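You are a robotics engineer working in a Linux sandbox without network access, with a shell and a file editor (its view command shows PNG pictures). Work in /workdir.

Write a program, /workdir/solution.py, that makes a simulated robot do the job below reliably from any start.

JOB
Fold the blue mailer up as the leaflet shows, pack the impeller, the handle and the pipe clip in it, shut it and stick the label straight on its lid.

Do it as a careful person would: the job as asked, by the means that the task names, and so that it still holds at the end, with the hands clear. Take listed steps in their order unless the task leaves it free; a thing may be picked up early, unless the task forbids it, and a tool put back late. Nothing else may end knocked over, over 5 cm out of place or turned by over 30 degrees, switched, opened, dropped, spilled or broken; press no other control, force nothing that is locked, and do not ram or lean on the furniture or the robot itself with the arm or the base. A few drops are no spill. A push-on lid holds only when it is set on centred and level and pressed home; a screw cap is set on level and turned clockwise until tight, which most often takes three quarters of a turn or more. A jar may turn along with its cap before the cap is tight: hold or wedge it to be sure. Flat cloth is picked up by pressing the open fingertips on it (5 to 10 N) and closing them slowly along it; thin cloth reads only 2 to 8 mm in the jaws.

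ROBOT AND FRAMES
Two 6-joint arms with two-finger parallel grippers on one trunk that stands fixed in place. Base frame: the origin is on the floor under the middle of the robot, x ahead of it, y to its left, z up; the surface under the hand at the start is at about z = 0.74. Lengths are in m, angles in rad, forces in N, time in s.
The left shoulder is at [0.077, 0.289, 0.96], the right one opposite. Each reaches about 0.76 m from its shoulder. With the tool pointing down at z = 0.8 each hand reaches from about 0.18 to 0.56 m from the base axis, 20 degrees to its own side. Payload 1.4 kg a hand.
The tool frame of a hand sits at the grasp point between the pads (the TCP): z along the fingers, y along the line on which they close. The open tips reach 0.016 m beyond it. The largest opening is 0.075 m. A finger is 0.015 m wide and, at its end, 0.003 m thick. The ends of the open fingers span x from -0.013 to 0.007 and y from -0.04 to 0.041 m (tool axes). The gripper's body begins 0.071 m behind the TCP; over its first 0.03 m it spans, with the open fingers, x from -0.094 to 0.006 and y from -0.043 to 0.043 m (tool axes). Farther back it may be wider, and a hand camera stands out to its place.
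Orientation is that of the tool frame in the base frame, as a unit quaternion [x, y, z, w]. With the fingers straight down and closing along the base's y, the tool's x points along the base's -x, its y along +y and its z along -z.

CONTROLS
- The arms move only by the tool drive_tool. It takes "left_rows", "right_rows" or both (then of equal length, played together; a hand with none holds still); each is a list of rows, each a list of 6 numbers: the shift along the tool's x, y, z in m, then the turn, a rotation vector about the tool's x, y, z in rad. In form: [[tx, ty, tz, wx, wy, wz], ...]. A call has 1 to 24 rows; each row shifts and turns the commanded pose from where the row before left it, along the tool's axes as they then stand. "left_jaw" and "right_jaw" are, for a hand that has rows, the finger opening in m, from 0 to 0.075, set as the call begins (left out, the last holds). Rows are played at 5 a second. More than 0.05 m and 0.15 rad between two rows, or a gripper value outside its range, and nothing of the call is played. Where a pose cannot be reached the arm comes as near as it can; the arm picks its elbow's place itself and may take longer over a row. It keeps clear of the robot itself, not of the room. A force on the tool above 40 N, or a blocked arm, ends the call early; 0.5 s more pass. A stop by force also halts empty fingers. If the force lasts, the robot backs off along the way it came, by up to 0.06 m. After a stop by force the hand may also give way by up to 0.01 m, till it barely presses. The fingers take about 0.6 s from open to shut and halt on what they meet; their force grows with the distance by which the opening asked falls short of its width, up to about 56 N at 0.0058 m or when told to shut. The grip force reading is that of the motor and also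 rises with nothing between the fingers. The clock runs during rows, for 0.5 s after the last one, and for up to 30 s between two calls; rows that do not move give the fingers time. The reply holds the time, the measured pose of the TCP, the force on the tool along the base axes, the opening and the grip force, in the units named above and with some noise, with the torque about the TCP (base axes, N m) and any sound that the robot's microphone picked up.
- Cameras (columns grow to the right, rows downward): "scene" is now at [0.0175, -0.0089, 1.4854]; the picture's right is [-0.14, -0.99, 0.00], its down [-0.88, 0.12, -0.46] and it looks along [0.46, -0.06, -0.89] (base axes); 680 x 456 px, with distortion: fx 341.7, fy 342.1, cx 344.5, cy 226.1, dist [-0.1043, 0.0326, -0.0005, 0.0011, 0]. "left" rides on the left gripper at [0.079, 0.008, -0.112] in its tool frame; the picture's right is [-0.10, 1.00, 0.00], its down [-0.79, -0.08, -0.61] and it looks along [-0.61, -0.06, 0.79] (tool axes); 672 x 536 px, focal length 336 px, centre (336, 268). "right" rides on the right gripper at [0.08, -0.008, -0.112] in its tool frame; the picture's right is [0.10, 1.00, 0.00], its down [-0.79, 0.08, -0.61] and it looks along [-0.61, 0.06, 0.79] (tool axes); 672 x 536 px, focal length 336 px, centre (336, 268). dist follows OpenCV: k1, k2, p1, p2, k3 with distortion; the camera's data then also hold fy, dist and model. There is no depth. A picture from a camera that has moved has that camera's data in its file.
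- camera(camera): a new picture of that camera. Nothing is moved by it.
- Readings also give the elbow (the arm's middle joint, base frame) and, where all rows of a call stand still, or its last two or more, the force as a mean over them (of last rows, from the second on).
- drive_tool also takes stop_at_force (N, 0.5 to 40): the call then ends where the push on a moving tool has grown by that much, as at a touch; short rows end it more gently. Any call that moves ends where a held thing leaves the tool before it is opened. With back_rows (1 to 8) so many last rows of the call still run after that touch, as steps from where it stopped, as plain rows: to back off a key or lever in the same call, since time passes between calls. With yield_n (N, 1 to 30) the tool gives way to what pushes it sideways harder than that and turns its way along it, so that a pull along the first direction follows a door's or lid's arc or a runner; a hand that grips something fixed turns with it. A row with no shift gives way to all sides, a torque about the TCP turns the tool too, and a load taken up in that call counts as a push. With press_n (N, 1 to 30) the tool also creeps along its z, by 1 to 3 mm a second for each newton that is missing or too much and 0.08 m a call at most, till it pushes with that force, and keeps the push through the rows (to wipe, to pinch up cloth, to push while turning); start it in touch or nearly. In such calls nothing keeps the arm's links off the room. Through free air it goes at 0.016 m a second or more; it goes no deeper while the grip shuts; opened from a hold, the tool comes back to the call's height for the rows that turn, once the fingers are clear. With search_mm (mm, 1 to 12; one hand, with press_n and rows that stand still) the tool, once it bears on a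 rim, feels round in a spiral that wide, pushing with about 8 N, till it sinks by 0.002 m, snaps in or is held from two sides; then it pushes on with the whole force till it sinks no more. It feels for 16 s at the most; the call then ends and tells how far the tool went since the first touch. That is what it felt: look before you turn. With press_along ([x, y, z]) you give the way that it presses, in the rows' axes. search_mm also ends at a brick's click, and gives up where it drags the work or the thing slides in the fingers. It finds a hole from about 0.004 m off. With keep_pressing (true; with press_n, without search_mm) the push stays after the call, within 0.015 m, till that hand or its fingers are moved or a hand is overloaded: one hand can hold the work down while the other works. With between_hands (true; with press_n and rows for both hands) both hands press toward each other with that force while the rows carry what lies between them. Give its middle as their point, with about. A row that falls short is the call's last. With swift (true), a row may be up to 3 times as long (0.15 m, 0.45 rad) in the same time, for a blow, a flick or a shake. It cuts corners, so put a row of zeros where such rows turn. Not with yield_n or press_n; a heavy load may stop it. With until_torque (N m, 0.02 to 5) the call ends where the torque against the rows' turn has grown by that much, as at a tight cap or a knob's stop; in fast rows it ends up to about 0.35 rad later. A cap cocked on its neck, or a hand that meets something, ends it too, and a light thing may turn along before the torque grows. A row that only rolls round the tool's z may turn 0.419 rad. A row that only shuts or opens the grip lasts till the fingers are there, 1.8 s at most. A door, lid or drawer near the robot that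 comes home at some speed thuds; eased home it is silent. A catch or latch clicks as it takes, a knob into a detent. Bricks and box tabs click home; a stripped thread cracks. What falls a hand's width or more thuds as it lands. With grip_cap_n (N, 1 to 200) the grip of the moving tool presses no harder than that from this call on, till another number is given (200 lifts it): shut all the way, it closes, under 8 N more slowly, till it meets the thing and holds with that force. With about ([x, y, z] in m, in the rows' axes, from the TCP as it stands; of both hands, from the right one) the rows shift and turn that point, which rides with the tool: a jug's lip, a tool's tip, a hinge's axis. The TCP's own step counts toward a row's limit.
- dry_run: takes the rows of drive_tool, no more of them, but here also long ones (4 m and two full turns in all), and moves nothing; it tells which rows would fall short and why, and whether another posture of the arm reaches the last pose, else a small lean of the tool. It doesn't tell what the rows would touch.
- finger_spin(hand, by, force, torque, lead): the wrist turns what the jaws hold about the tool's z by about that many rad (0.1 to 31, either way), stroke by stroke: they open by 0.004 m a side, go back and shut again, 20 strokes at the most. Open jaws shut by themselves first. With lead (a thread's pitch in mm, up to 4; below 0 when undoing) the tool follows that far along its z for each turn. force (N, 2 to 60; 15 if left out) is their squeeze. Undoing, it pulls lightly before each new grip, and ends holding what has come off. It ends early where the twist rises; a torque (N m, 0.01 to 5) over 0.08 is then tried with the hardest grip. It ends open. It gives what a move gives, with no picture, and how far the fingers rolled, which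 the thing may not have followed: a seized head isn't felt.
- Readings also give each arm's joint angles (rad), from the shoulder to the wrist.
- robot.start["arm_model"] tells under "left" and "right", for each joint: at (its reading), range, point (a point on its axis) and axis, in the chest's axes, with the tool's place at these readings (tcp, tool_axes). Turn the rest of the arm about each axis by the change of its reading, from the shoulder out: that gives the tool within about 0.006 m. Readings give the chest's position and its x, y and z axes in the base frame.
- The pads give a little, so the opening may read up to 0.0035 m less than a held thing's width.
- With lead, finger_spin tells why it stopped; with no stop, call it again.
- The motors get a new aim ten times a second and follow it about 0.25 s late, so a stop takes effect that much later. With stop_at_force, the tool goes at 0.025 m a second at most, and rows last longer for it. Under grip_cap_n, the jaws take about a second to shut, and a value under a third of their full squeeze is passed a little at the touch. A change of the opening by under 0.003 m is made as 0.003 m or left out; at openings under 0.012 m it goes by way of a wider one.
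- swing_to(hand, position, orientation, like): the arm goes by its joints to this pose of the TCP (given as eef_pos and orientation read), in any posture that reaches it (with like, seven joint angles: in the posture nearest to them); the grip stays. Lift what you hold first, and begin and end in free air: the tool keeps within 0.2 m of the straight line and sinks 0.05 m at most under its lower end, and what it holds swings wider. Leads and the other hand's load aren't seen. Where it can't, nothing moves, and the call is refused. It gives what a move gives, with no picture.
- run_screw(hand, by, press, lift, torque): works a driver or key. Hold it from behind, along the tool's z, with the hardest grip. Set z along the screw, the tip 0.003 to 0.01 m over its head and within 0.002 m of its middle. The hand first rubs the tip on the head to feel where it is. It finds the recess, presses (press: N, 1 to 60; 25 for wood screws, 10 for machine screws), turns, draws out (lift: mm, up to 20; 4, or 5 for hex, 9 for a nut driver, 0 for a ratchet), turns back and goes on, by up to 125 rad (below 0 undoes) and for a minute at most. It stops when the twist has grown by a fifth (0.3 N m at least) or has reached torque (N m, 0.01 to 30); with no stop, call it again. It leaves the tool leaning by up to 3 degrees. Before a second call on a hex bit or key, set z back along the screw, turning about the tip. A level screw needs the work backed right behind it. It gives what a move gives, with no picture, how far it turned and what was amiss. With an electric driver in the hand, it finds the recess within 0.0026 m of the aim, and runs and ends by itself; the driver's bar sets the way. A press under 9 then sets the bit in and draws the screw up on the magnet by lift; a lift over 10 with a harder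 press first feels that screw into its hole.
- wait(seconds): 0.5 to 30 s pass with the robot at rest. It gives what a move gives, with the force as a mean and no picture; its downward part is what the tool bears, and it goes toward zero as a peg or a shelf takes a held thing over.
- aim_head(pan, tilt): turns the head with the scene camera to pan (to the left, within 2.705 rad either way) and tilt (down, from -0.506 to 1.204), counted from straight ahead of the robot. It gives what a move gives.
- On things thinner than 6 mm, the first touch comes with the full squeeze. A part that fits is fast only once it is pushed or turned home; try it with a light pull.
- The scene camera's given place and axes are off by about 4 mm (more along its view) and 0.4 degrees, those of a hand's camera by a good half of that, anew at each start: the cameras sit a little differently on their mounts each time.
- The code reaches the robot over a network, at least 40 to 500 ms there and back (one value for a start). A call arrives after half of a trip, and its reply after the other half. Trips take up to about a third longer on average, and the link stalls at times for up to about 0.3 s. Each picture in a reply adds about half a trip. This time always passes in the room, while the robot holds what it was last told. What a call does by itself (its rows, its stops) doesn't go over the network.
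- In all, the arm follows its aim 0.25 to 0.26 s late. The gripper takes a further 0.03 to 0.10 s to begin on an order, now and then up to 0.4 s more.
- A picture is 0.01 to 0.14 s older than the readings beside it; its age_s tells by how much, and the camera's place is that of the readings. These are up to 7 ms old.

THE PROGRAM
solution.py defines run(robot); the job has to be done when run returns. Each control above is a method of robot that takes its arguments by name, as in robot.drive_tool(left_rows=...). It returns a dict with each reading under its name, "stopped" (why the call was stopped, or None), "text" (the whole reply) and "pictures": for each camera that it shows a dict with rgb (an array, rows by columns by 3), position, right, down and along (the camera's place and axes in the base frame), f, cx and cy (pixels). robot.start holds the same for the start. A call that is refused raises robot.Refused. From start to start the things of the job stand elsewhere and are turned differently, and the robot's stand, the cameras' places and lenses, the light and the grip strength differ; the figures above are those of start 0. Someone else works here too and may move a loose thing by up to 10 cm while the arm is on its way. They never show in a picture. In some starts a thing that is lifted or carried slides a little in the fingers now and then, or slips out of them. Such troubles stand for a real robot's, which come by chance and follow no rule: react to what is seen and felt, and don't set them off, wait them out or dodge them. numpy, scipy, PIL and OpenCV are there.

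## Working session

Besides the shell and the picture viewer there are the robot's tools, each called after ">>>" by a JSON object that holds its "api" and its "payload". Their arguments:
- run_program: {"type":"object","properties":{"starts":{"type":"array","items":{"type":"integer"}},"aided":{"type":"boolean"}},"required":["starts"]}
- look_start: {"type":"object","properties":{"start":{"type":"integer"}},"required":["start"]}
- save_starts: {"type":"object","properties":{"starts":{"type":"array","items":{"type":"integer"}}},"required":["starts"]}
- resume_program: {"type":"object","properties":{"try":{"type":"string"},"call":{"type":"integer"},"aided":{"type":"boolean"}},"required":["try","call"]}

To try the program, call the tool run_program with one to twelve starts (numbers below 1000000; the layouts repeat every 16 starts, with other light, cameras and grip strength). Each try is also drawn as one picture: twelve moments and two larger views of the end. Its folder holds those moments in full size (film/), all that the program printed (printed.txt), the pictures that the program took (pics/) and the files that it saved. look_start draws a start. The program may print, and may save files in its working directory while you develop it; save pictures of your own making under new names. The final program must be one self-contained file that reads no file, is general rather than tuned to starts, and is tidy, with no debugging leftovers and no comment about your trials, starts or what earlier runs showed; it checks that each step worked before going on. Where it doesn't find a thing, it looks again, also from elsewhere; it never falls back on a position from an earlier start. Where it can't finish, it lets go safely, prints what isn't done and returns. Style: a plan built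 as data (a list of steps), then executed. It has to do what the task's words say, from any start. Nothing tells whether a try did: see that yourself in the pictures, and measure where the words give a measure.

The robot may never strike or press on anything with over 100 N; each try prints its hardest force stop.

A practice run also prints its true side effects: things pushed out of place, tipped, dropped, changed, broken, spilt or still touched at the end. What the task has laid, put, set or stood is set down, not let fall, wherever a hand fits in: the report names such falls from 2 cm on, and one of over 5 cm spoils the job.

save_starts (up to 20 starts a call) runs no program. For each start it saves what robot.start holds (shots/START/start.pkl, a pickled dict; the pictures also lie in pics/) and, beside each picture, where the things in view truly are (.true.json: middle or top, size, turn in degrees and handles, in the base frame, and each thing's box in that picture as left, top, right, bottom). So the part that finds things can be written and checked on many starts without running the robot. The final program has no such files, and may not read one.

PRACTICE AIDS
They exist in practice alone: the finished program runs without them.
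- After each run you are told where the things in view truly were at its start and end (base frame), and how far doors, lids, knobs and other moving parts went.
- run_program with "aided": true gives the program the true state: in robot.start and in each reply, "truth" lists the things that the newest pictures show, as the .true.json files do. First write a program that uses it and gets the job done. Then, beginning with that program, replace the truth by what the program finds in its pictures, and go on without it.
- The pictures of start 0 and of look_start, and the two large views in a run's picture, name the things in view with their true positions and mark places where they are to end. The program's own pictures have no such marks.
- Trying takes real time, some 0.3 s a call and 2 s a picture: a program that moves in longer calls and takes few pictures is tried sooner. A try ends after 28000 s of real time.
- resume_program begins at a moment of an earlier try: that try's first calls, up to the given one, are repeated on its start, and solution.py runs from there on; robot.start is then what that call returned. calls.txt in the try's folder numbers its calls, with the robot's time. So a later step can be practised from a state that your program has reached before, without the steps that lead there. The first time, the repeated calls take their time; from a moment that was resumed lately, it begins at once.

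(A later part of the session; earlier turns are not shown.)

```bash
cd /workdir/src; ls -la; grep -n "lift_wall\|right_front\|press_back\|turn_to_shut\|rig.at(48, 64" *.py | head -30; ls /workdir/runs | tail -40; ls /tmp/*.py
```

```text
total 192
drwxr-xr-x 3 agent agent  4096 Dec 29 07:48 .
drwxr-xr-x 9 agent agent  4096 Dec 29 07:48 ..
-rw-r--r-- 1 agent agent  2444 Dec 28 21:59 a_geom.py
-rw-r--r-- 1 agent agent  9410 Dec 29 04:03 b_arm.py
-rw-r--r-- 1 agent agent  4486 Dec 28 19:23 c_model.py
-rw-r--r-- 1 agent agent 19635 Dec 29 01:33 d_track.py
-rw-r--r-- 1 agent agent  9305 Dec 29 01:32 d_xfind.py
-rw-r--r-- 1 agent agent 10236 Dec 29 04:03 e_rig.py
-rw-r--r-- 1 agent agent 27944 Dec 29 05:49 f_fold.py
-rw-r--r-- 1 agent agent  9752 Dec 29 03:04 g_parts.py
-rw-r--r-- 1 agent agent 10096 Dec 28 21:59 g_shove.py
-rw-r--r-- 1 agent agent  7881 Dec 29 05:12 h_shut.py
-rw-r--r-- 1 agent agent  9638 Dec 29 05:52 i_label.py
-rw-r--r-- 1 agent agent  7417 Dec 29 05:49 j_plan.py
-rwxr-xr-x 1 agent agent   270 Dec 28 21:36 lg.sh
-rw-r--r-- 1 agent agent     0 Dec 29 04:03 log.txt
-rwxr-xr-x 1 agent agent   982 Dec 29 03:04 mk.py
-rw-r--r-- 1 agent agent  5743 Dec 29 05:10 mock.py
-rwxr-xr-x 1 agent agent  1379 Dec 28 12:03 rect.py
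-rwxr-xr-x 1 agent agent  1288 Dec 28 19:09 sh.py
drwxr-xr-x 2 agent agent  4096 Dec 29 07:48 x
-rw-r--r-- 1 agent agent  7501 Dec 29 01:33 z_dev.py
f_fold.py:208:def press_back(rig, hand, arc, start, top):
f_fold.py:245:    kept = press_back(rig, hand, arc, start, top)
f_fold.py:249:            kept = press_back(rig, hand, *behind_lid(rig, hand, 15), top)
f_fold.py:350:def right_front(rig, hand):
f_fold.py:453:def lift_wall(rig, hand, edge, roll):
i_label.py:133:    rig.travel(other, rig.at(48, 64, LID_TOP + 150, aim(other, 95, 25)), jaw=0)
j_plan.py:82:def turn_to_shut(rig):
j_plan.py:95:        (fold_ear, "left", "back"), (fold_ear, "left", "front"), (lift_wall, "left", 137, 18), (right_back, "left"),
j_plan.py:96:        (right_front, "right"), (curl_wall, "left"), (wipe_wall, "left"), (lock_wall, "left")]),
j_plan.py:99:        (fold_ear, "right", "back"), (fold_ear, "right", "front"), (lift_wall, "right", 90, 15),
j_plan.py:108:        (grip_wall, "right"), (fold_wing, "left"), (park, "left"), (turn_to_shut,), (let_wall_go, "right")]),
100_start127
100_start128
100_start129
100_start130
100_start131
100_start132
100_start133
100_start134
100_start135
101_start129
102_start133
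103_start136
103_start137
103_start138
103_start139
103_start140
103_start141
103_start142
103_start143
103_start144
103_start145
103_start146
103_start147
104_start147
105_start140
106_start140
107_start140
108_start140
109_start137
109_start139
109_start140
109_start141
109_start143
109_start146
109_start147
109_start148
109_start149
109_start150
109_start151
109_start160
/tmp/agree.py
/tmp/ck.py
/tmp/det.py
/tmp/dig.py
/tmp/e1.py
/tmp/e2.py
/tmp/ed.py
/tmp/f.py
/tmp/l8.py
/tmp/lf.py
/tmp/lt.py
/tmp/lt2.py
/tmp/sol_p1.py
/tmp/t.py
/tmp/t1.py
/tmp/t2.py
/tmp/t3.py
```

```bash
cd /workdir/runs; for d in 103_* 106_* 107_* 108_* 109_*; do echo $d $(ls $d | wc -l); done; df -h /workdir | tail -1; nproc
```

```text
103_start136 0
103_start137 0
103_start138 0
103_start139 0
103_start140 0
103_start141 0
103_start142 0
103_start143 0
103_start144 0
103_start145 0
103_start146 0
103_start147 0
106_start140 0
107_start140 0
108_start140 0
109_start137 0
109_start139 0
109_start140 0
109_start141 0
109_start143 0
109_start146 0
109_start147 0
109_start148 0
109_start149 0
109_start150 0
109_start151 0
109_start160 0
/dev/vda        252G  6.2G   76G   8% /
2
```

```bash
cd /workdir/src; cat a_geom.py b_arm.py c_model.py e_rig.py
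```

```text
"""Fold the blue mailer, pack the three parts, shut it and stick the label on its lid."""
import re
from contextlib import suppress
from functools import partial
from itertools import product

import cv2
import numpy as np
from scipy.ndimage import map_coordinates
from scipy.spatial.distance import cdist
from scipy.spatial.transform import Rotation

DEG = np.pi / 180
MM = 0.001
TABLE = 0.74
UP = np.array([0, 0, 1.0])
HANDS = ("left", "right")
SIGN = {"left": 1, "right": -1}
OTHER = {"left": "right", "right": "left"}


class Trouble(Exception):
    """A step did not go as it should."""


class Slipped(Trouble):
    """Something left the fingers during a move."""


# ---------------------------------------------------------------- poses

def turn(vector):
    return cv2.Rodrigues(np.array(vector, float))[0]


def turn_of(matrix):
    return Rotation.from_matrix(matrix[:3, :3]).as_rotvec()


def about(axis, degrees):
    return turn(np.eye(3)["xyz".index(axis)] * degrees * DEG)


def pose(place=(0, 0, 0), axes=np.eye(3)):
    out = np.eye(4)
    out[:3, :3], out[:3, 3] = axes, place
    return out


def inverse(m):
    return pose(-m[:3, :3].T @ m[:3, 3], m[:3, :3].T)


def carry(m, points):
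    return points @ m[:3, :3].T + m[:3, 3]


def pivot(point, vector):
    return pose(point, turn(vector)) @ pose(-point)


def aim(hand, heading=0, lean=0, side=0):
    """Tool axes, mirrored for the left hand. At zero the fingers point down and close along y.

    heading turns the hand inward, lean points the fingers along the heading, side points them
    across it (inward at heading 0). Degrees."""
    s = -SIGN[hand]
    return about("z", s * heading) @ about("x", s * side) @ about("y", -lean) @ np.diag([-1.0, 1, -1])


def between(a, b, step, swing):
    """Poses from a (left out) to b, at most step metres and swing radians apart."""
    shift, spin = b[:3, 3] - a[:3, 3], turn_of(a[:3, :3].T @ b[:3, :3])
    n = int(max(1, np.ceil(np.linalg.norm(shift) / step), np.ceil(np.linalg.norm(spin) / swing)))
    return [pose(a[:3, 3] + shift * k / n, a[:3, :3] @ turn(spin * k / n)) for k in range(1, n + 1)]


def off_by(a, b):
    """How far two poses are apart over the table, in millimetres and degrees."""
    change = inverse(b) @ a
    return np.linalg.norm(change[:2, 3]) / MM, abs(turn_of(change)[2]) / DEG


def sin(degrees):
    return np.sin(degrees * DEG)


def cos(degrees):
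    return np.cos(degrees * DEG)


# ---------------------------------------------------------------- arms

JOINTS = [0, 1, 3, 4, 5, 6]
CHEST = np.array([0, 0, 0.96])
TIP = pose((0.002, 0, 0.016))
PALM = pose((0.006, 0, -0.068))
STIFFNESS = np.array([80, 80, 80, 10, 10, 10.0])
LAG_UP = np.array([5.7, 15, 12, 8, 9.5, 11.5]) * 1e-3
LAG_DOWN = np.array([-5.7, -21, -14, -13, -10.5, -10.5]) * 1e-3
MOST_GIVE = 0.135
STRAIGHT_ELBOW = 0.3
LEVER = np.array([0.35, 0.4, 0.4, 0.24, 0.18, 0.05])
FINGER = ((0.017, (-0.004, 0.008), (0, 0.004)), (-0.055, (-0.094, 0.009), (0, 0.025)))
HAND = np.array([(x, y, -0.078, 0.013) for x in (-0.083, -0.057, -0.031, -0.005) for y in (-0.032, 0, 0.032)]
                + [(-0.044, 0, -0.115, 0.032), (0.085, 0, -0.122, 0.033), (0.03, 0, -0.125, 0.015)])
ELBOW = np.array([(x, y, z) for x, y in ((-0.035, 0), (0.05, -0.09), (0.1, -0.07), (0.06, 0.02)) for z in (-0.048, 0.048)])
PLINTH = np.array([0.16, 0.848])


class Arm:
    """Kinematics of one arm, and the commands that make up for its soft, rubbing joints."""

    def __init__(self, hand, start):
        model = start["arm_model"][hand]
        self.hand = hand
        self.home = np.array(model["at"])[JOINTS]
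        self.limits = np.array(model["range"])[JOINTS]
        self.limits[2, 0] = STRAIGHT_ELBOW
        self.points = np.array(model["point"])[JOINTS] + CHEST
        self.axes = np.array(model["axis"])[JOINTS]
        self.axes /= np.linalg.norm(self.axes, axis=1)[:, None]
        u, _, v = np.linalg.svd(np.array(model["tool_axes"]).T)
        self.tool = pose(np.array(model["tcp"]) + CHEST, u @ v)
        self.offset = np.zeros(6)
        self.lag_up, self.lag_down = LAG_UP.copy(), LAG_DOWN.copy()
        self.read(start)
        self.resync()

    def resync(self):
        self.sent, self.wanted = self.q.copy(), self.q.copy()
        self.way, self.load = np.zeros(6), np.zeros(6)

    def chain(self, q):
        """The TCP's pose, and a point and the axis of each joint."""
        m, points, axes = np.eye(4), [], []
        for point, axis, angle in zip(self.points, self.axes, q - self.home):
            points.append(carry(m, point))
            axes.append(m[:3, :3] @ axis)
            m = m @ pivot(point, axis * angle)
        return m @ self.tool, np.array(points), np.array(axes)

    def jacobian(self, q, at=np.eye(4)):
        m, points, axes = self.chain(q)
        m = m @ at
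        return m, np.vstack([np.cross(axes, m[:3, 3] - points).T, axes.T])

    def read(self, reply):
        q = np.array(reply[self.hand + "_joint angles"])[JOINTS]
        m, jac = self.jacobian(q)
        miss = reply[self.hand + "_eef_pos"] - m[:3, 3]
        self.q = q + jac[:3].T @ np.linalg.solve(jac[:3] @ jac[:3].T + 0.03 * np.eye(3), miss)
        self.force = np.array(reply[self.hand + "_force"])
        self.jaw = reply[self.hand + "_gripper_width"]
        self.squeeze = reply[self.hand + "_grasp_force"]

    @property
    def tip(self):
        """Where the fingertips truly are."""
        return self.chain(self.q + self.offset)[0] @ TIP

    @property
    def goal(self):
        """Where the fingertips were last meant to be."""
        return self.chain(self.wanted + self.offset)[0] @ TIP

    def solve(self, target, q):
        """Joint readings near q that put the fingertips at target, or None. At a joint's end the tool leans a little."""
        low, high = (self.limits + [0.06, -0.06]).T
        for k in range(50):
            weight = np.repeat([1, 0.2 if k < 12 else 0.015], 3)
            m, jac = self.jacobian(q + self.offset, TIP)
            miss = np.r_[target[:3, 3] - m[:3, 3], turn_of(target[:3, :3] @ m[:3, :3].T)]
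            if np.linalg.norm(weight * miss) < 3e-5 and k < 12:
                return q
            jac, free = weight[:, None] * jac, np.ones(6)
            for _ in range(2):
                step = np.linalg.solve((jac * free).T @ (jac * free) + 1e-5 * np.eye(6), (jac * free).T @ (weight * miss))
                free *= ~(((q <= low) & (step < 0)) | ((q >= high) & (step > 0)))
            if k > 12 and np.abs(step).max() < 1e-3:
                break
            q = np.clip(q + step * min(1, 0.4 / np.abs(step).max()), low, high)
        return q if np.linalg.norm(miss[:3]) < 1.5 * MM and np.linalg.norm(miss[3:]) < 16 * DEG else None

    def posture(self, target, q=None):
        """Joint readings that put the fingertips exactly at target, found from q or else from scratch, or None."""
        out = target[:3, 3] - self.points[0]
        guesses = [(-SIGN[self.hand] * np.arctan2(out[1], out[0]), 0.5, 1.5, 1.0, 1.57, roll) for roll in (0, 1.4, -1.4)]
        weight = np.repeat([1, 0.2], 3)
        for q in np.array(guesses if q is None else [q]):
            last = np.inf
            for k in range(25):
                m, jac = self.jacobian(q + self.offset, TIP)
                miss, jac = weight * np.r_[(target - m)[:3, 3], turn_of(target @ inverse(m))], weight[:, None] * jac
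                if np.linalg.norm(miss) < 3e-4:
                    return q
                if k > 4 and np.linalg.norm(miss) > 0.9 * last:
                    break
                step, last = np.linalg.solve(jac.T @ jac + 1e-4 * np.eye(6), jac.T @ miss), np.linalg.norm(miss)
                q = np.clip(q + step * min(1, 0.6 / np.abs(step).max()), *(self.limits + [0.06, -0.06]).T)
        return None

    def commands(self, path, forces, contact=TIP):
        """Joint commands that take the fingertips along the path while the hand pushes with the given forces."""
        q, way, out = self.wanted, self.way, []
        for target, force in zip(path, forces):
            before, q = q, self.solve(target, q)
            if q is None:
                raise Trouble(f"the {self.hand} hand can't reach {np.round(target[:3, 3], 3).tolist()}")
            way = np.where(np.abs(q - before) > 4e-4, np.sign(q - before), way)
            lag = (self.lag_up * (1 + way) + self.lag_down * (1 - way)) / 2
            jac = self.jacobian(q, contact)[1][:3]
            load = jac.T @ force / STIFFNESS
            load /= max(1, np.linalg.norm(jac @ load) / MOST_GIVE)
            out.append(np.clip(q + lag + load, *(self.limits + [0.02, -0.02]).T))
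        self.wanted, self.way, self.load = q, way, load
        return out

    def learn(self, before):
        """Note how far each joint trailed, and turn back those that ran too far."""
        lag, miss = self.sent - self.load - self.q, self.wanted - self.q
        slid = (miss * self.way > 0) | ((self.q - before) * self.way > 0.0015)
        up = np.clip(lag, LAG_UP - 0.012, LAG_UP + 0.015)
        down = np.clip(lag, LAG_DOWN - 0.015, LAG_DOWN + 0.012)
        self.lag_up = np.where(slid & (self.way > 0), up, self.lag_up)
        self.lag_down = np.where(slid & (self.way < 0), down, self.lag_down)
        self.way = np.where(np.abs(miss) * LEVER > 0.0004, np.sign(miss), self.way)

    def has_strayed(self):
        """Whether the joints rest farther from their command than friction explains."""
        lag = self.sent - self.load - self.q
        return np.maximum(lag - LAG_UP, LAG_DOWN - lag).max() > 0.022

    def spring(self, q, miss):
        """The push of fingertips that are kept off their aim by miss."""
        jac = self.jacobian(q, TIP)[1][:3]
        return np.linalg.solve(jac @ (jac / STIFFNESS).T, miss)

    def shortfall(self):
        """By how much the fingertips push harder than was allowed for."""
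        return self.spring(self.q, (self.goal - self.tip)[:3, 3])

    def step(self, a, b):
        m = inverse(self.chain(a)[0]) @ self.chain(b)[0]
        return np.r_[m[:3, 3], turn_of(m)]

    def balls(self, q, jaw):
        """Middles and radii of balls that stand for the arm and the hand, but for the fingertips."""
        m, points, axes = self.chain(q + self.offset)
        fingers = [(0.004 - k * 1.25 * d, s * (jaw / 2 + 0.2 * d), 0.016 - d, 0.003 + 0.07 * d)
                   for d in (0.025, 0.04, 0.055, 0.07) for k in (0, 0.33, 0.67, 1) for s in (1, -1)]
        hand = np.vstack([fingers, HAND])
        links = [np.linspace(a, b, n) for a, b, n in zip(points[1:], points[2:], (6, 8, 3, 3))]
        links = np.vstack(links + [points[k] + np.outer((1, -1), axes[k]) * 0.027 for k in (3, 4)])
        return np.vstack([carry(m, hand[:, :3]), links]), np.r_[hand[:, 3], np.full(len(links), 0.037)]

    def hulls(self):
        """Corner points of the convex parts of the hand and the arm."""
        m, points, axes = self.chain(self.q + self.offset)
        parts = [[(x, s * (self.jaw / 2 + y), z) for z, xs, ys in FINGER for x in xs for y in ys] for s in (1, -1)]
        half = max(0.046, self.jaw / 2 + 0.026)
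        parts.append([(x, y, z) for x in (-0.094, 0.01) for y in (-half, half) for z in (-0.1, -0.053)])
        parts = [carry(m, np.array(part)) for part in parts]
        ball = np.array([(x, y, z) for x in (-1, 1) for y in (-1, 1) for z in (-1, 1)]) * 0.033
        ends = [carry(m, np.array([-0.044, 0, -0.1])), *points[:0:-1]]
        parts += [np.vstack([a + ball, b + ball]) for a, b in zip(ends, ends[1:])]
        along = (points[3] - points[2]) / np.linalg.norm(points[3] - points[2])
        parts.append(np.vstack([points[2] + ELBOW @ [along, np.cross(axes[2], along), axes[2]], points[3] + ball]))
        lens = carry(m, np.array([0.085, 0, -0.12]))
        return parts, np.vstack([lens + 0.7 * ball, ends[0] + 0.5 * ball])



# ---------------------------------------------------------------- the mailer

CARD = 3 * MM
LID_TOP = 69.5


def die_line():
    """Each panel of the flat blank: parent, a point and the axis of its crease, outline.

    Millimetres; x runs from the front wall to the lid, y to the left. The outline begins with the
    crease to the parent."""
    panels = {
        "base": (None, None, None, [(-56.5, -88.4), (56.5, -88.4), (56.5, 88.4), (-56.5, 88.4)]),
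        "front": ("base", (-56.5, 0), (0, 1), [(-56.5, -85), (-56.5, 85), (-124, 85), (-124, -85)]),
        "back": ("base", (56.5, 0), (0, -1), [(56.5, 85), (56.5, -85), (124.5, -85), (124.5, 85)]),
        "lid": ("back", (124.5, 0), (0, -1), [(124.5, 77.5), (124.5, -77.5), (234.3, -77.5), (234.3, 77.5)]),
        "tuck": ("lid", (234.3, 0), (0, -1), [(234.3, 72.6), (234.3, -72.6), (276, -72.6), (290, -66.7),
                                              (295.8, -52.6), (295.8, 52.6), (290, 66.7), (276, 72.6)]),
    }
    ear = [(60, 85), (121, 85), (121, 111), (106, 137), (60, 137)]
    sided = {
        "outer": ("base", [(-58, 88.4), (58, 88.4), (58, 156.5), (-58, 156.5)]),
        "top": ("{} outer", [(-54, 156.5), (54, 156.5), (54, 163.2), (-54, 163.2)]),
        "inner": ("{} top", [(-53.7, 163.2), (53.7, 163.2), (51, 228.5), (-51, 228.5)]),
        "front ear": ("front", [(-x, y) for x, y in ear]),
        "back ear": ("back", ear),
        "wing": ("lid", [(126, 77.5), (226.6, 77.5), (207, 135.7), (172, 135.7), (153, 122), (137, 102)]),
    }
    for side, s in SIGN.items():
        for name, (parent, outline) in sided.items():
            panels[f"{side} {name}"] = (parent.format(side), (0, s * outline[0][1]), (s, 0),
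                                        [(x, s * y) for x, y in outline])
    return panels


class Panel:
    def __init__(self, name, parent, point, axis, outline):
        self.name, self.parent = name, parent
        if parent:
            self.point, self.axis = np.r_[point, 0] * MM, np.r_[axis, 0.0]
        self.corners = np.c_[outline, np.zeros(len(outline))] * MM
        sides = np.roll(self.corners, -1, 0) - self.corners
        self.normals = np.cross(sides, (0, 0, 1)) / np.linalg.norm(sides, axis=1)[:, None]
        self.normals *= np.sign((self.corners[0] - self.corners.mean(0)) @ self.normals[0])
        self.reach = (self.normals * self.corners).sum(1)
        rim = []
        for k, (corner, side) in enumerate(zip(self.corners, sides)):
            n = max(1, int(np.linalg.norm(side) / 0.004))
            rim += [(*(corner + side * (i + 0.5) / n), *self.normals[k]) for i in range(n)]
        self.rim = np.array(rim)


PANELS = {name: Panel(name, *data) for name, data in die_line().items()}
CREASES = list(PANELS)[1:]


def rim_points():
    """Points along all outlines: place, outward normal, panel, whether the card is cut there."""
    rim = np.vstack([p.rim for p in PANELS.values()])
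    owner = np.concatenate([np.full(len(p.rim), k) for k, p in enumerate(PANELS.values())])
    beyond = rim[:, :3] + rim[:, 3:] * 0.5 * MM
    cut = ~np.any([(beyond @ p.normals.T < p.reach).all(1) for p in PANELS.values()], 0)
    keep = ~((rim[:, 0] < -0.12) & (np.abs(rim[:, 1]) < 0.013))
    keep &= ~((np.abs(rim[:, 1]) > 0.228) & (np.abs(np.abs(rim[:, 0]) - 0.029) < 0.012))
    return rim[keep, :3], rim[keep, 3:], owner[keep], cut[keep]


def hangs_on(name, crease):
    return name is not None and (name == crease or hangs_on(PANELS[name].parent, crease))


RIM, RIM_OUT, RIM_PANEL, RIM_CUT = rim_points()
RIM_MOVED = np.array([[hangs_on(name, crease) for crease in CREASES] for name in PANELS])[RIM_PANEL]


def panel_poses(frame, angles):
    poses = {"base": frame @ pose((0, 0, CARD / 2))}
    for name, angle in zip(CREASES, angles):
        panel = PANELS[name]
        poses[name] = poses[panel.parent] @ pivot(panel.point, panel.axis * angle)
    return poses


def first_hit(poses, eye, points):
    """Where the rays from the eye through the points first meet the card (1 is at the point)."""
    nearest = np.full(len(points), np.inf)
    for name, m in poses.items():
        panel, origin, rays = PANELS[name], (eye - m[:3, 3]) @ m[:3, :3], (points - eye) @ m[:3, :3]
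        t = (np.copysign(CARD / 2, origin[2]) - origin[2]) / (rays[:, 2] + 1e-12)
        inside = ((origin + t[:, None] * rays) @ panel.normals.T < panel.reach).all(1) & (t > 0)
        nearest = np.where(inside, np.minimum(nearest, t), nearest)
    return nearest


# ---------------------------------------------------------------- the robot

class Rig:
    """The robot's controls in terms of true fingertip poses, and what is known of the scene."""

    def __init__(self, robot):
        self.robot = robot
        self.arms = {hand: Arm(hand, robot.start) for hand in HANDS}
        self.mailer = Tracker(self.arms)
        self.parts, self.label = make_parts(), make_label()
        self.clicks = 0
        self.home = self.taken_from = self.pinch = None

    def call(self, control, **arguments):
        try:
            reply = getattr(self.robot, control)(**arguments)
        except self.robot.Refused as refusal:
            raise Trouble(f"{control} was refused: {refusal}") from None
        self.clicks += sum(line.count("click") for line in reply["text"].split("\n") if line.startswith("heard"))
        if "left_joint angles" in reply:
            for arm in self.arms.values():
                arm.read(reply)
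            self.mailer.follow_holder()
        return reply

    def wait(self, seconds):
        self.call("wait", seconds=float(seconds))

    @property
    def free_hands(self):
        return ("left",) if self.pinch else HANDS

    def picture(self, camera, *hulls):
        view = View(camera, self.call("camera", camera=camera)["pictures"][camera])
        self.mailer.prepare(view, *hulls)
        return view

    def look(self, camera, *hulls):
        """Fit the mailer to a new picture, but for the hulls. Where that surprises, make sure that nobody has moved it."""
        mailer, view = self.mailer, self.picture(camera, *hulls)
        kept, frame = (mailer.x.copy(), mailer.cov.copy()), mailer.frame
        centre = carry(inverse(view.pose), frame[:3, 3])
        _, match = mailer.update(view)
        jump = np.linalg.norm(carry(view.pose, centre) - mailer.frame[:3, 3])
        self.odd=(jump,mailer.agreement(view),match.sum(),len(match))
        if not mailer.holder and (jump > 0.012 or mailer.agreement(view) < 0.87 or match.sum() < 0.55 * len(match)):
            mailer.x, mailer.cov = kept
            self.check_place(*hulls)
            mailer.update(view)
            if mailer.agreement(view) < 0.65:
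                raise Trouble("the mailer isn't where it should be")

    def check_place(self, *hulls):
        """See with the head's camera whether the mailer still stands where it should."""
        mailer, view = self.mailer, self.picture("scene", *hulls)
        kept, frame, before = (mailer.x.copy(), mailer.cov.copy()), mailer.frame, mailer.overlap(view)[0]
        mailer.search_near(view)
        shift, turned = off_by(frame, mailer.frame)
        self.show(f"  check {shift:.0f} {turned:.0f} {before:.0f} {mailer.overlap(view)[0]:.0f} {mailer.agreement(view):.2f}")
        if (shift < 10 and turned < 4) or mailer.overlap(view)[0] < max(before, 20) + 60:
            mailer.x, mailer.cov = kept
            mailer.place_camera(view)
        elif shift > 20:
            raise Trouble("the mailer has been moved")

    def find_again(self, *bounds):
        if self.mailer.search_near(self.picture("scene"), *bounds) < 0.8:
            raise Trouble("the mailer isn't where it should be")

    def measure(self, name, likely, low, high, *cameras):
        """A crease's angle in degrees, from the first of the cameras that sees its panel well."""
        self.mailer.expect(name, likely, 10)
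        for camera in cameras:
            if self.mailer.find(self.picture(camera), name, low, high) >= 8 and self.mailer.doubt(name) < 2:
                return self.mailer.angle(name)
        return None

    def is_home(self, mm, degrees):
        """Whether the mailer stands that near the place to which it was last taken."""
        x, y, yaw = self.home
        return np.all(np.less(off_by(self.mailer.frame, pose((x, y, TABLE), about("z", yaw))), (mm, degrees)))

    def spot(self, hand, x, y, z, *attitude):
        """A pose in the mailer's frame, with y counted toward the hand's own side."""
        return self.at(x, SIGN[hand] * y, z, aim(hand, *attitude))

    def at(self, x, y, z, axes):
        """A pose given in the mailer's frame, in millimetres."""
        return self.mailer.frame @ pose(np.array([x, y, z]) * MM, axes)

    def along(self, x, y, z):
        return self.mailer.frame[:3, :3] @ np.array([x, y, z], float)

    def where(self, hand):
        """The fingertips in the mailer's frame, in millimetres."""
        return carry(inverse(self.mailer.frame), self.arms[hand].tip[:3, 3]) / MM

    def room(self, hand, path, jaw, *obstacles):
        """How much room (m) the arm has along a path, to its joints' ends, the robot and the obstacles.

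        Each obstacle gives its distances from points while the hand is at the k-th pose.
        Returns the least room up to each pose."""
        arm, other, q, least, out = self.arms[hand], self.arms[OTHER[hand]], None, 0.03, []
        theirs, their_radii = other.balls(other.wanted, other.jaw)
        for k, target in enumerate(path):
            q = arm.posture(target, q)
            if q is None:
                break
            middles, radii = arm.balls(q, jaw * MM)
            plinth = np.linalg.norm(np.maximum(middles[:, ::2] - PLINTH, 0), axis=1) - 0.012
            gaps = [plinth, (cdist(middles, theirs) - their_radii).min(1) - 0.012, middles[:, 2] - TABLE + 0.01]
            gaps += [obstacle(middles, k) for obstacle in obstacles]
            least = min(least, np.min(gaps - radii), np.abs(arm.limits.T - q).min() / 10 - 0.006)
            out.append(least)
            if least < 0:
                break
        return np.array(out + [-1] * (len(path) - len(out)))

    def travel(self, hand, target, **options):
        """Go to a pose by the joints."""
        arm = self.arms[hand]
        q = arm.posture(target)
        if q is None:
            raise Trouble(f"the {hand} hand can't reach {np.round(target[:3, 3], 3).tolist()}")
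        steps = np.linspace(arm.wanted, q, 2 + int(np.abs(q - arm.wanted).max() / 0.1))[1:]
        self.move(hand, [arm.chain(k + arm.offset)[0] @ TIP for k in steps], step=60, swing=12, **options)

    def play(self, commands, rest, options):
        """Send joint commands to the arms as rows, followed by rest rows that stand still."""
        rows = {hand: [] for hand in commands}
        for k in range(max(map(len, commands.values())) + rest):
            ends = {hand: (self.arms[hand].sent, qs[min(k, len(qs) - 1)]) for hand, qs in commands.items()}
            steps = [self.arms[hand].step(*ends[hand]) for hand in ends]
            n = 1 + int(max(max(np.linalg.norm(s[:3]) / 0.045, np.linalg.norm(s[3:]) / 0.135) for s in steps))
            for hand, (a, b) in ends.items():
                qs = np.linspace(a, b, n + 1)
                rows[hand] += [self.arms[hand].step(*pair).tolist() for pair in zip(qs, qs[1:])]
                self.arms[hand].sent = b
        for k in range(0, len(rows[hand]), 24):
            reply = self.call("drive_tool", **{hand + "_rows": rows[hand][k:k + 24] for hand in rows}, **options)
            if reply["stopped"]:
                for hand in rows:
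                    self.arms[hand].resync()
                if len(rows) == 1:
                    idle = self.arms[OTHER[hand]]
                    kept, idle.sent = idle.sent, idle.q.copy()
                    self.play({idle.hand: [kept]}, 1, {})
                kind = Slipped if "left the tool" in reply["text"] else Trouble
                raise kind(f"the move was cut short: {reply['stopped']}")
            if "out of reach" in reply["text"]:
                for hand in rows:
                    self.rebase(hand)
                short = max(map(float, re.findall(r"short by ([\d.]+) m", reply["text"])), default=0)
                if short > 0.015 or k + 24 < len(rows[hand]):
                    raise Trouble("a pose is out of reach")

    def rebase(self, hand):
        """Give the arm its command anew as a pose, so that no error of the rows before lives on."""
        arm = self.arms[hand]
        arm.resync()
        tool = arm.chain(arm.q)[0]
        with suppress(Trouble):
            self.call("swing_to", hand=hand, position=tool[:3, 3].tolist(), like=np.insert(arm.q, 2, 0).tolist(),
                      orientation=Rotation.from_matrix(tool[:3, :3]).as_quat().tolist())

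    def move(self, hand, targets, force=(0, 0, 0), step=25, swing=6, jaw=None, settle=0, rest=2, contact=TIP,
             loaded=False, **options):
        """Take the fingertips through the targets, step mm and swing degrees a row.

        force is the push of the fingertips (one, or one for each target); settle is how often a
        remaining miss is corrected. Unless the hand is loaded, card that leaves the fingers is no trouble."""
        arm = self.arms[hand]
        targets = targets if isinstance(targets, list) else [targets]
        path, forces = [arm.goal], []
        for target, push in zip(targets, np.broadcast_to(force, (len(targets), 3))):
            piece = between(path[-1], target, step * MM, swing * DEG)
            path += piece
            forces += [push] * len(piece)
        if jaw is not None:
            options[hand + "_jaw"] = jaw * MM
        before, path = arm.q, path[1:]
        for again in (True, True, True, False):
            try:
                self.play({hand: arm.commands(path, forces, contact)}, rest, options)
                break
            except Slipped:
                if loaded or not again:
                    raise
                k = np.argmin([np.linalg.norm((place - arm.tip)[:3, 3]) for place in path])
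                path, forces = path[k:], forces[k:]
        if settle and not np.any(force) and arm.has_strayed():
            self.show(f"  strayed {hand} {(arm.sent-arm.load-arm.q)*1e3} {(arm.tip-path[-1])[:3,3]*1e3}")
            self.rebase(hand)
            before = arm.q
            self.play({hand: arm.commands(path[-1:], forces[-1:])}, 1, {})
        for _ in range(settle):
            if np.linalg.norm((arm.tip - path[-1])[:3, 3]) < 0.9 * MM:
                break
            arm.learn(before)
            before = arm.q
            self.play({hand: arm.commands(path[-1:], forces[-1:])}, 1, {})
```

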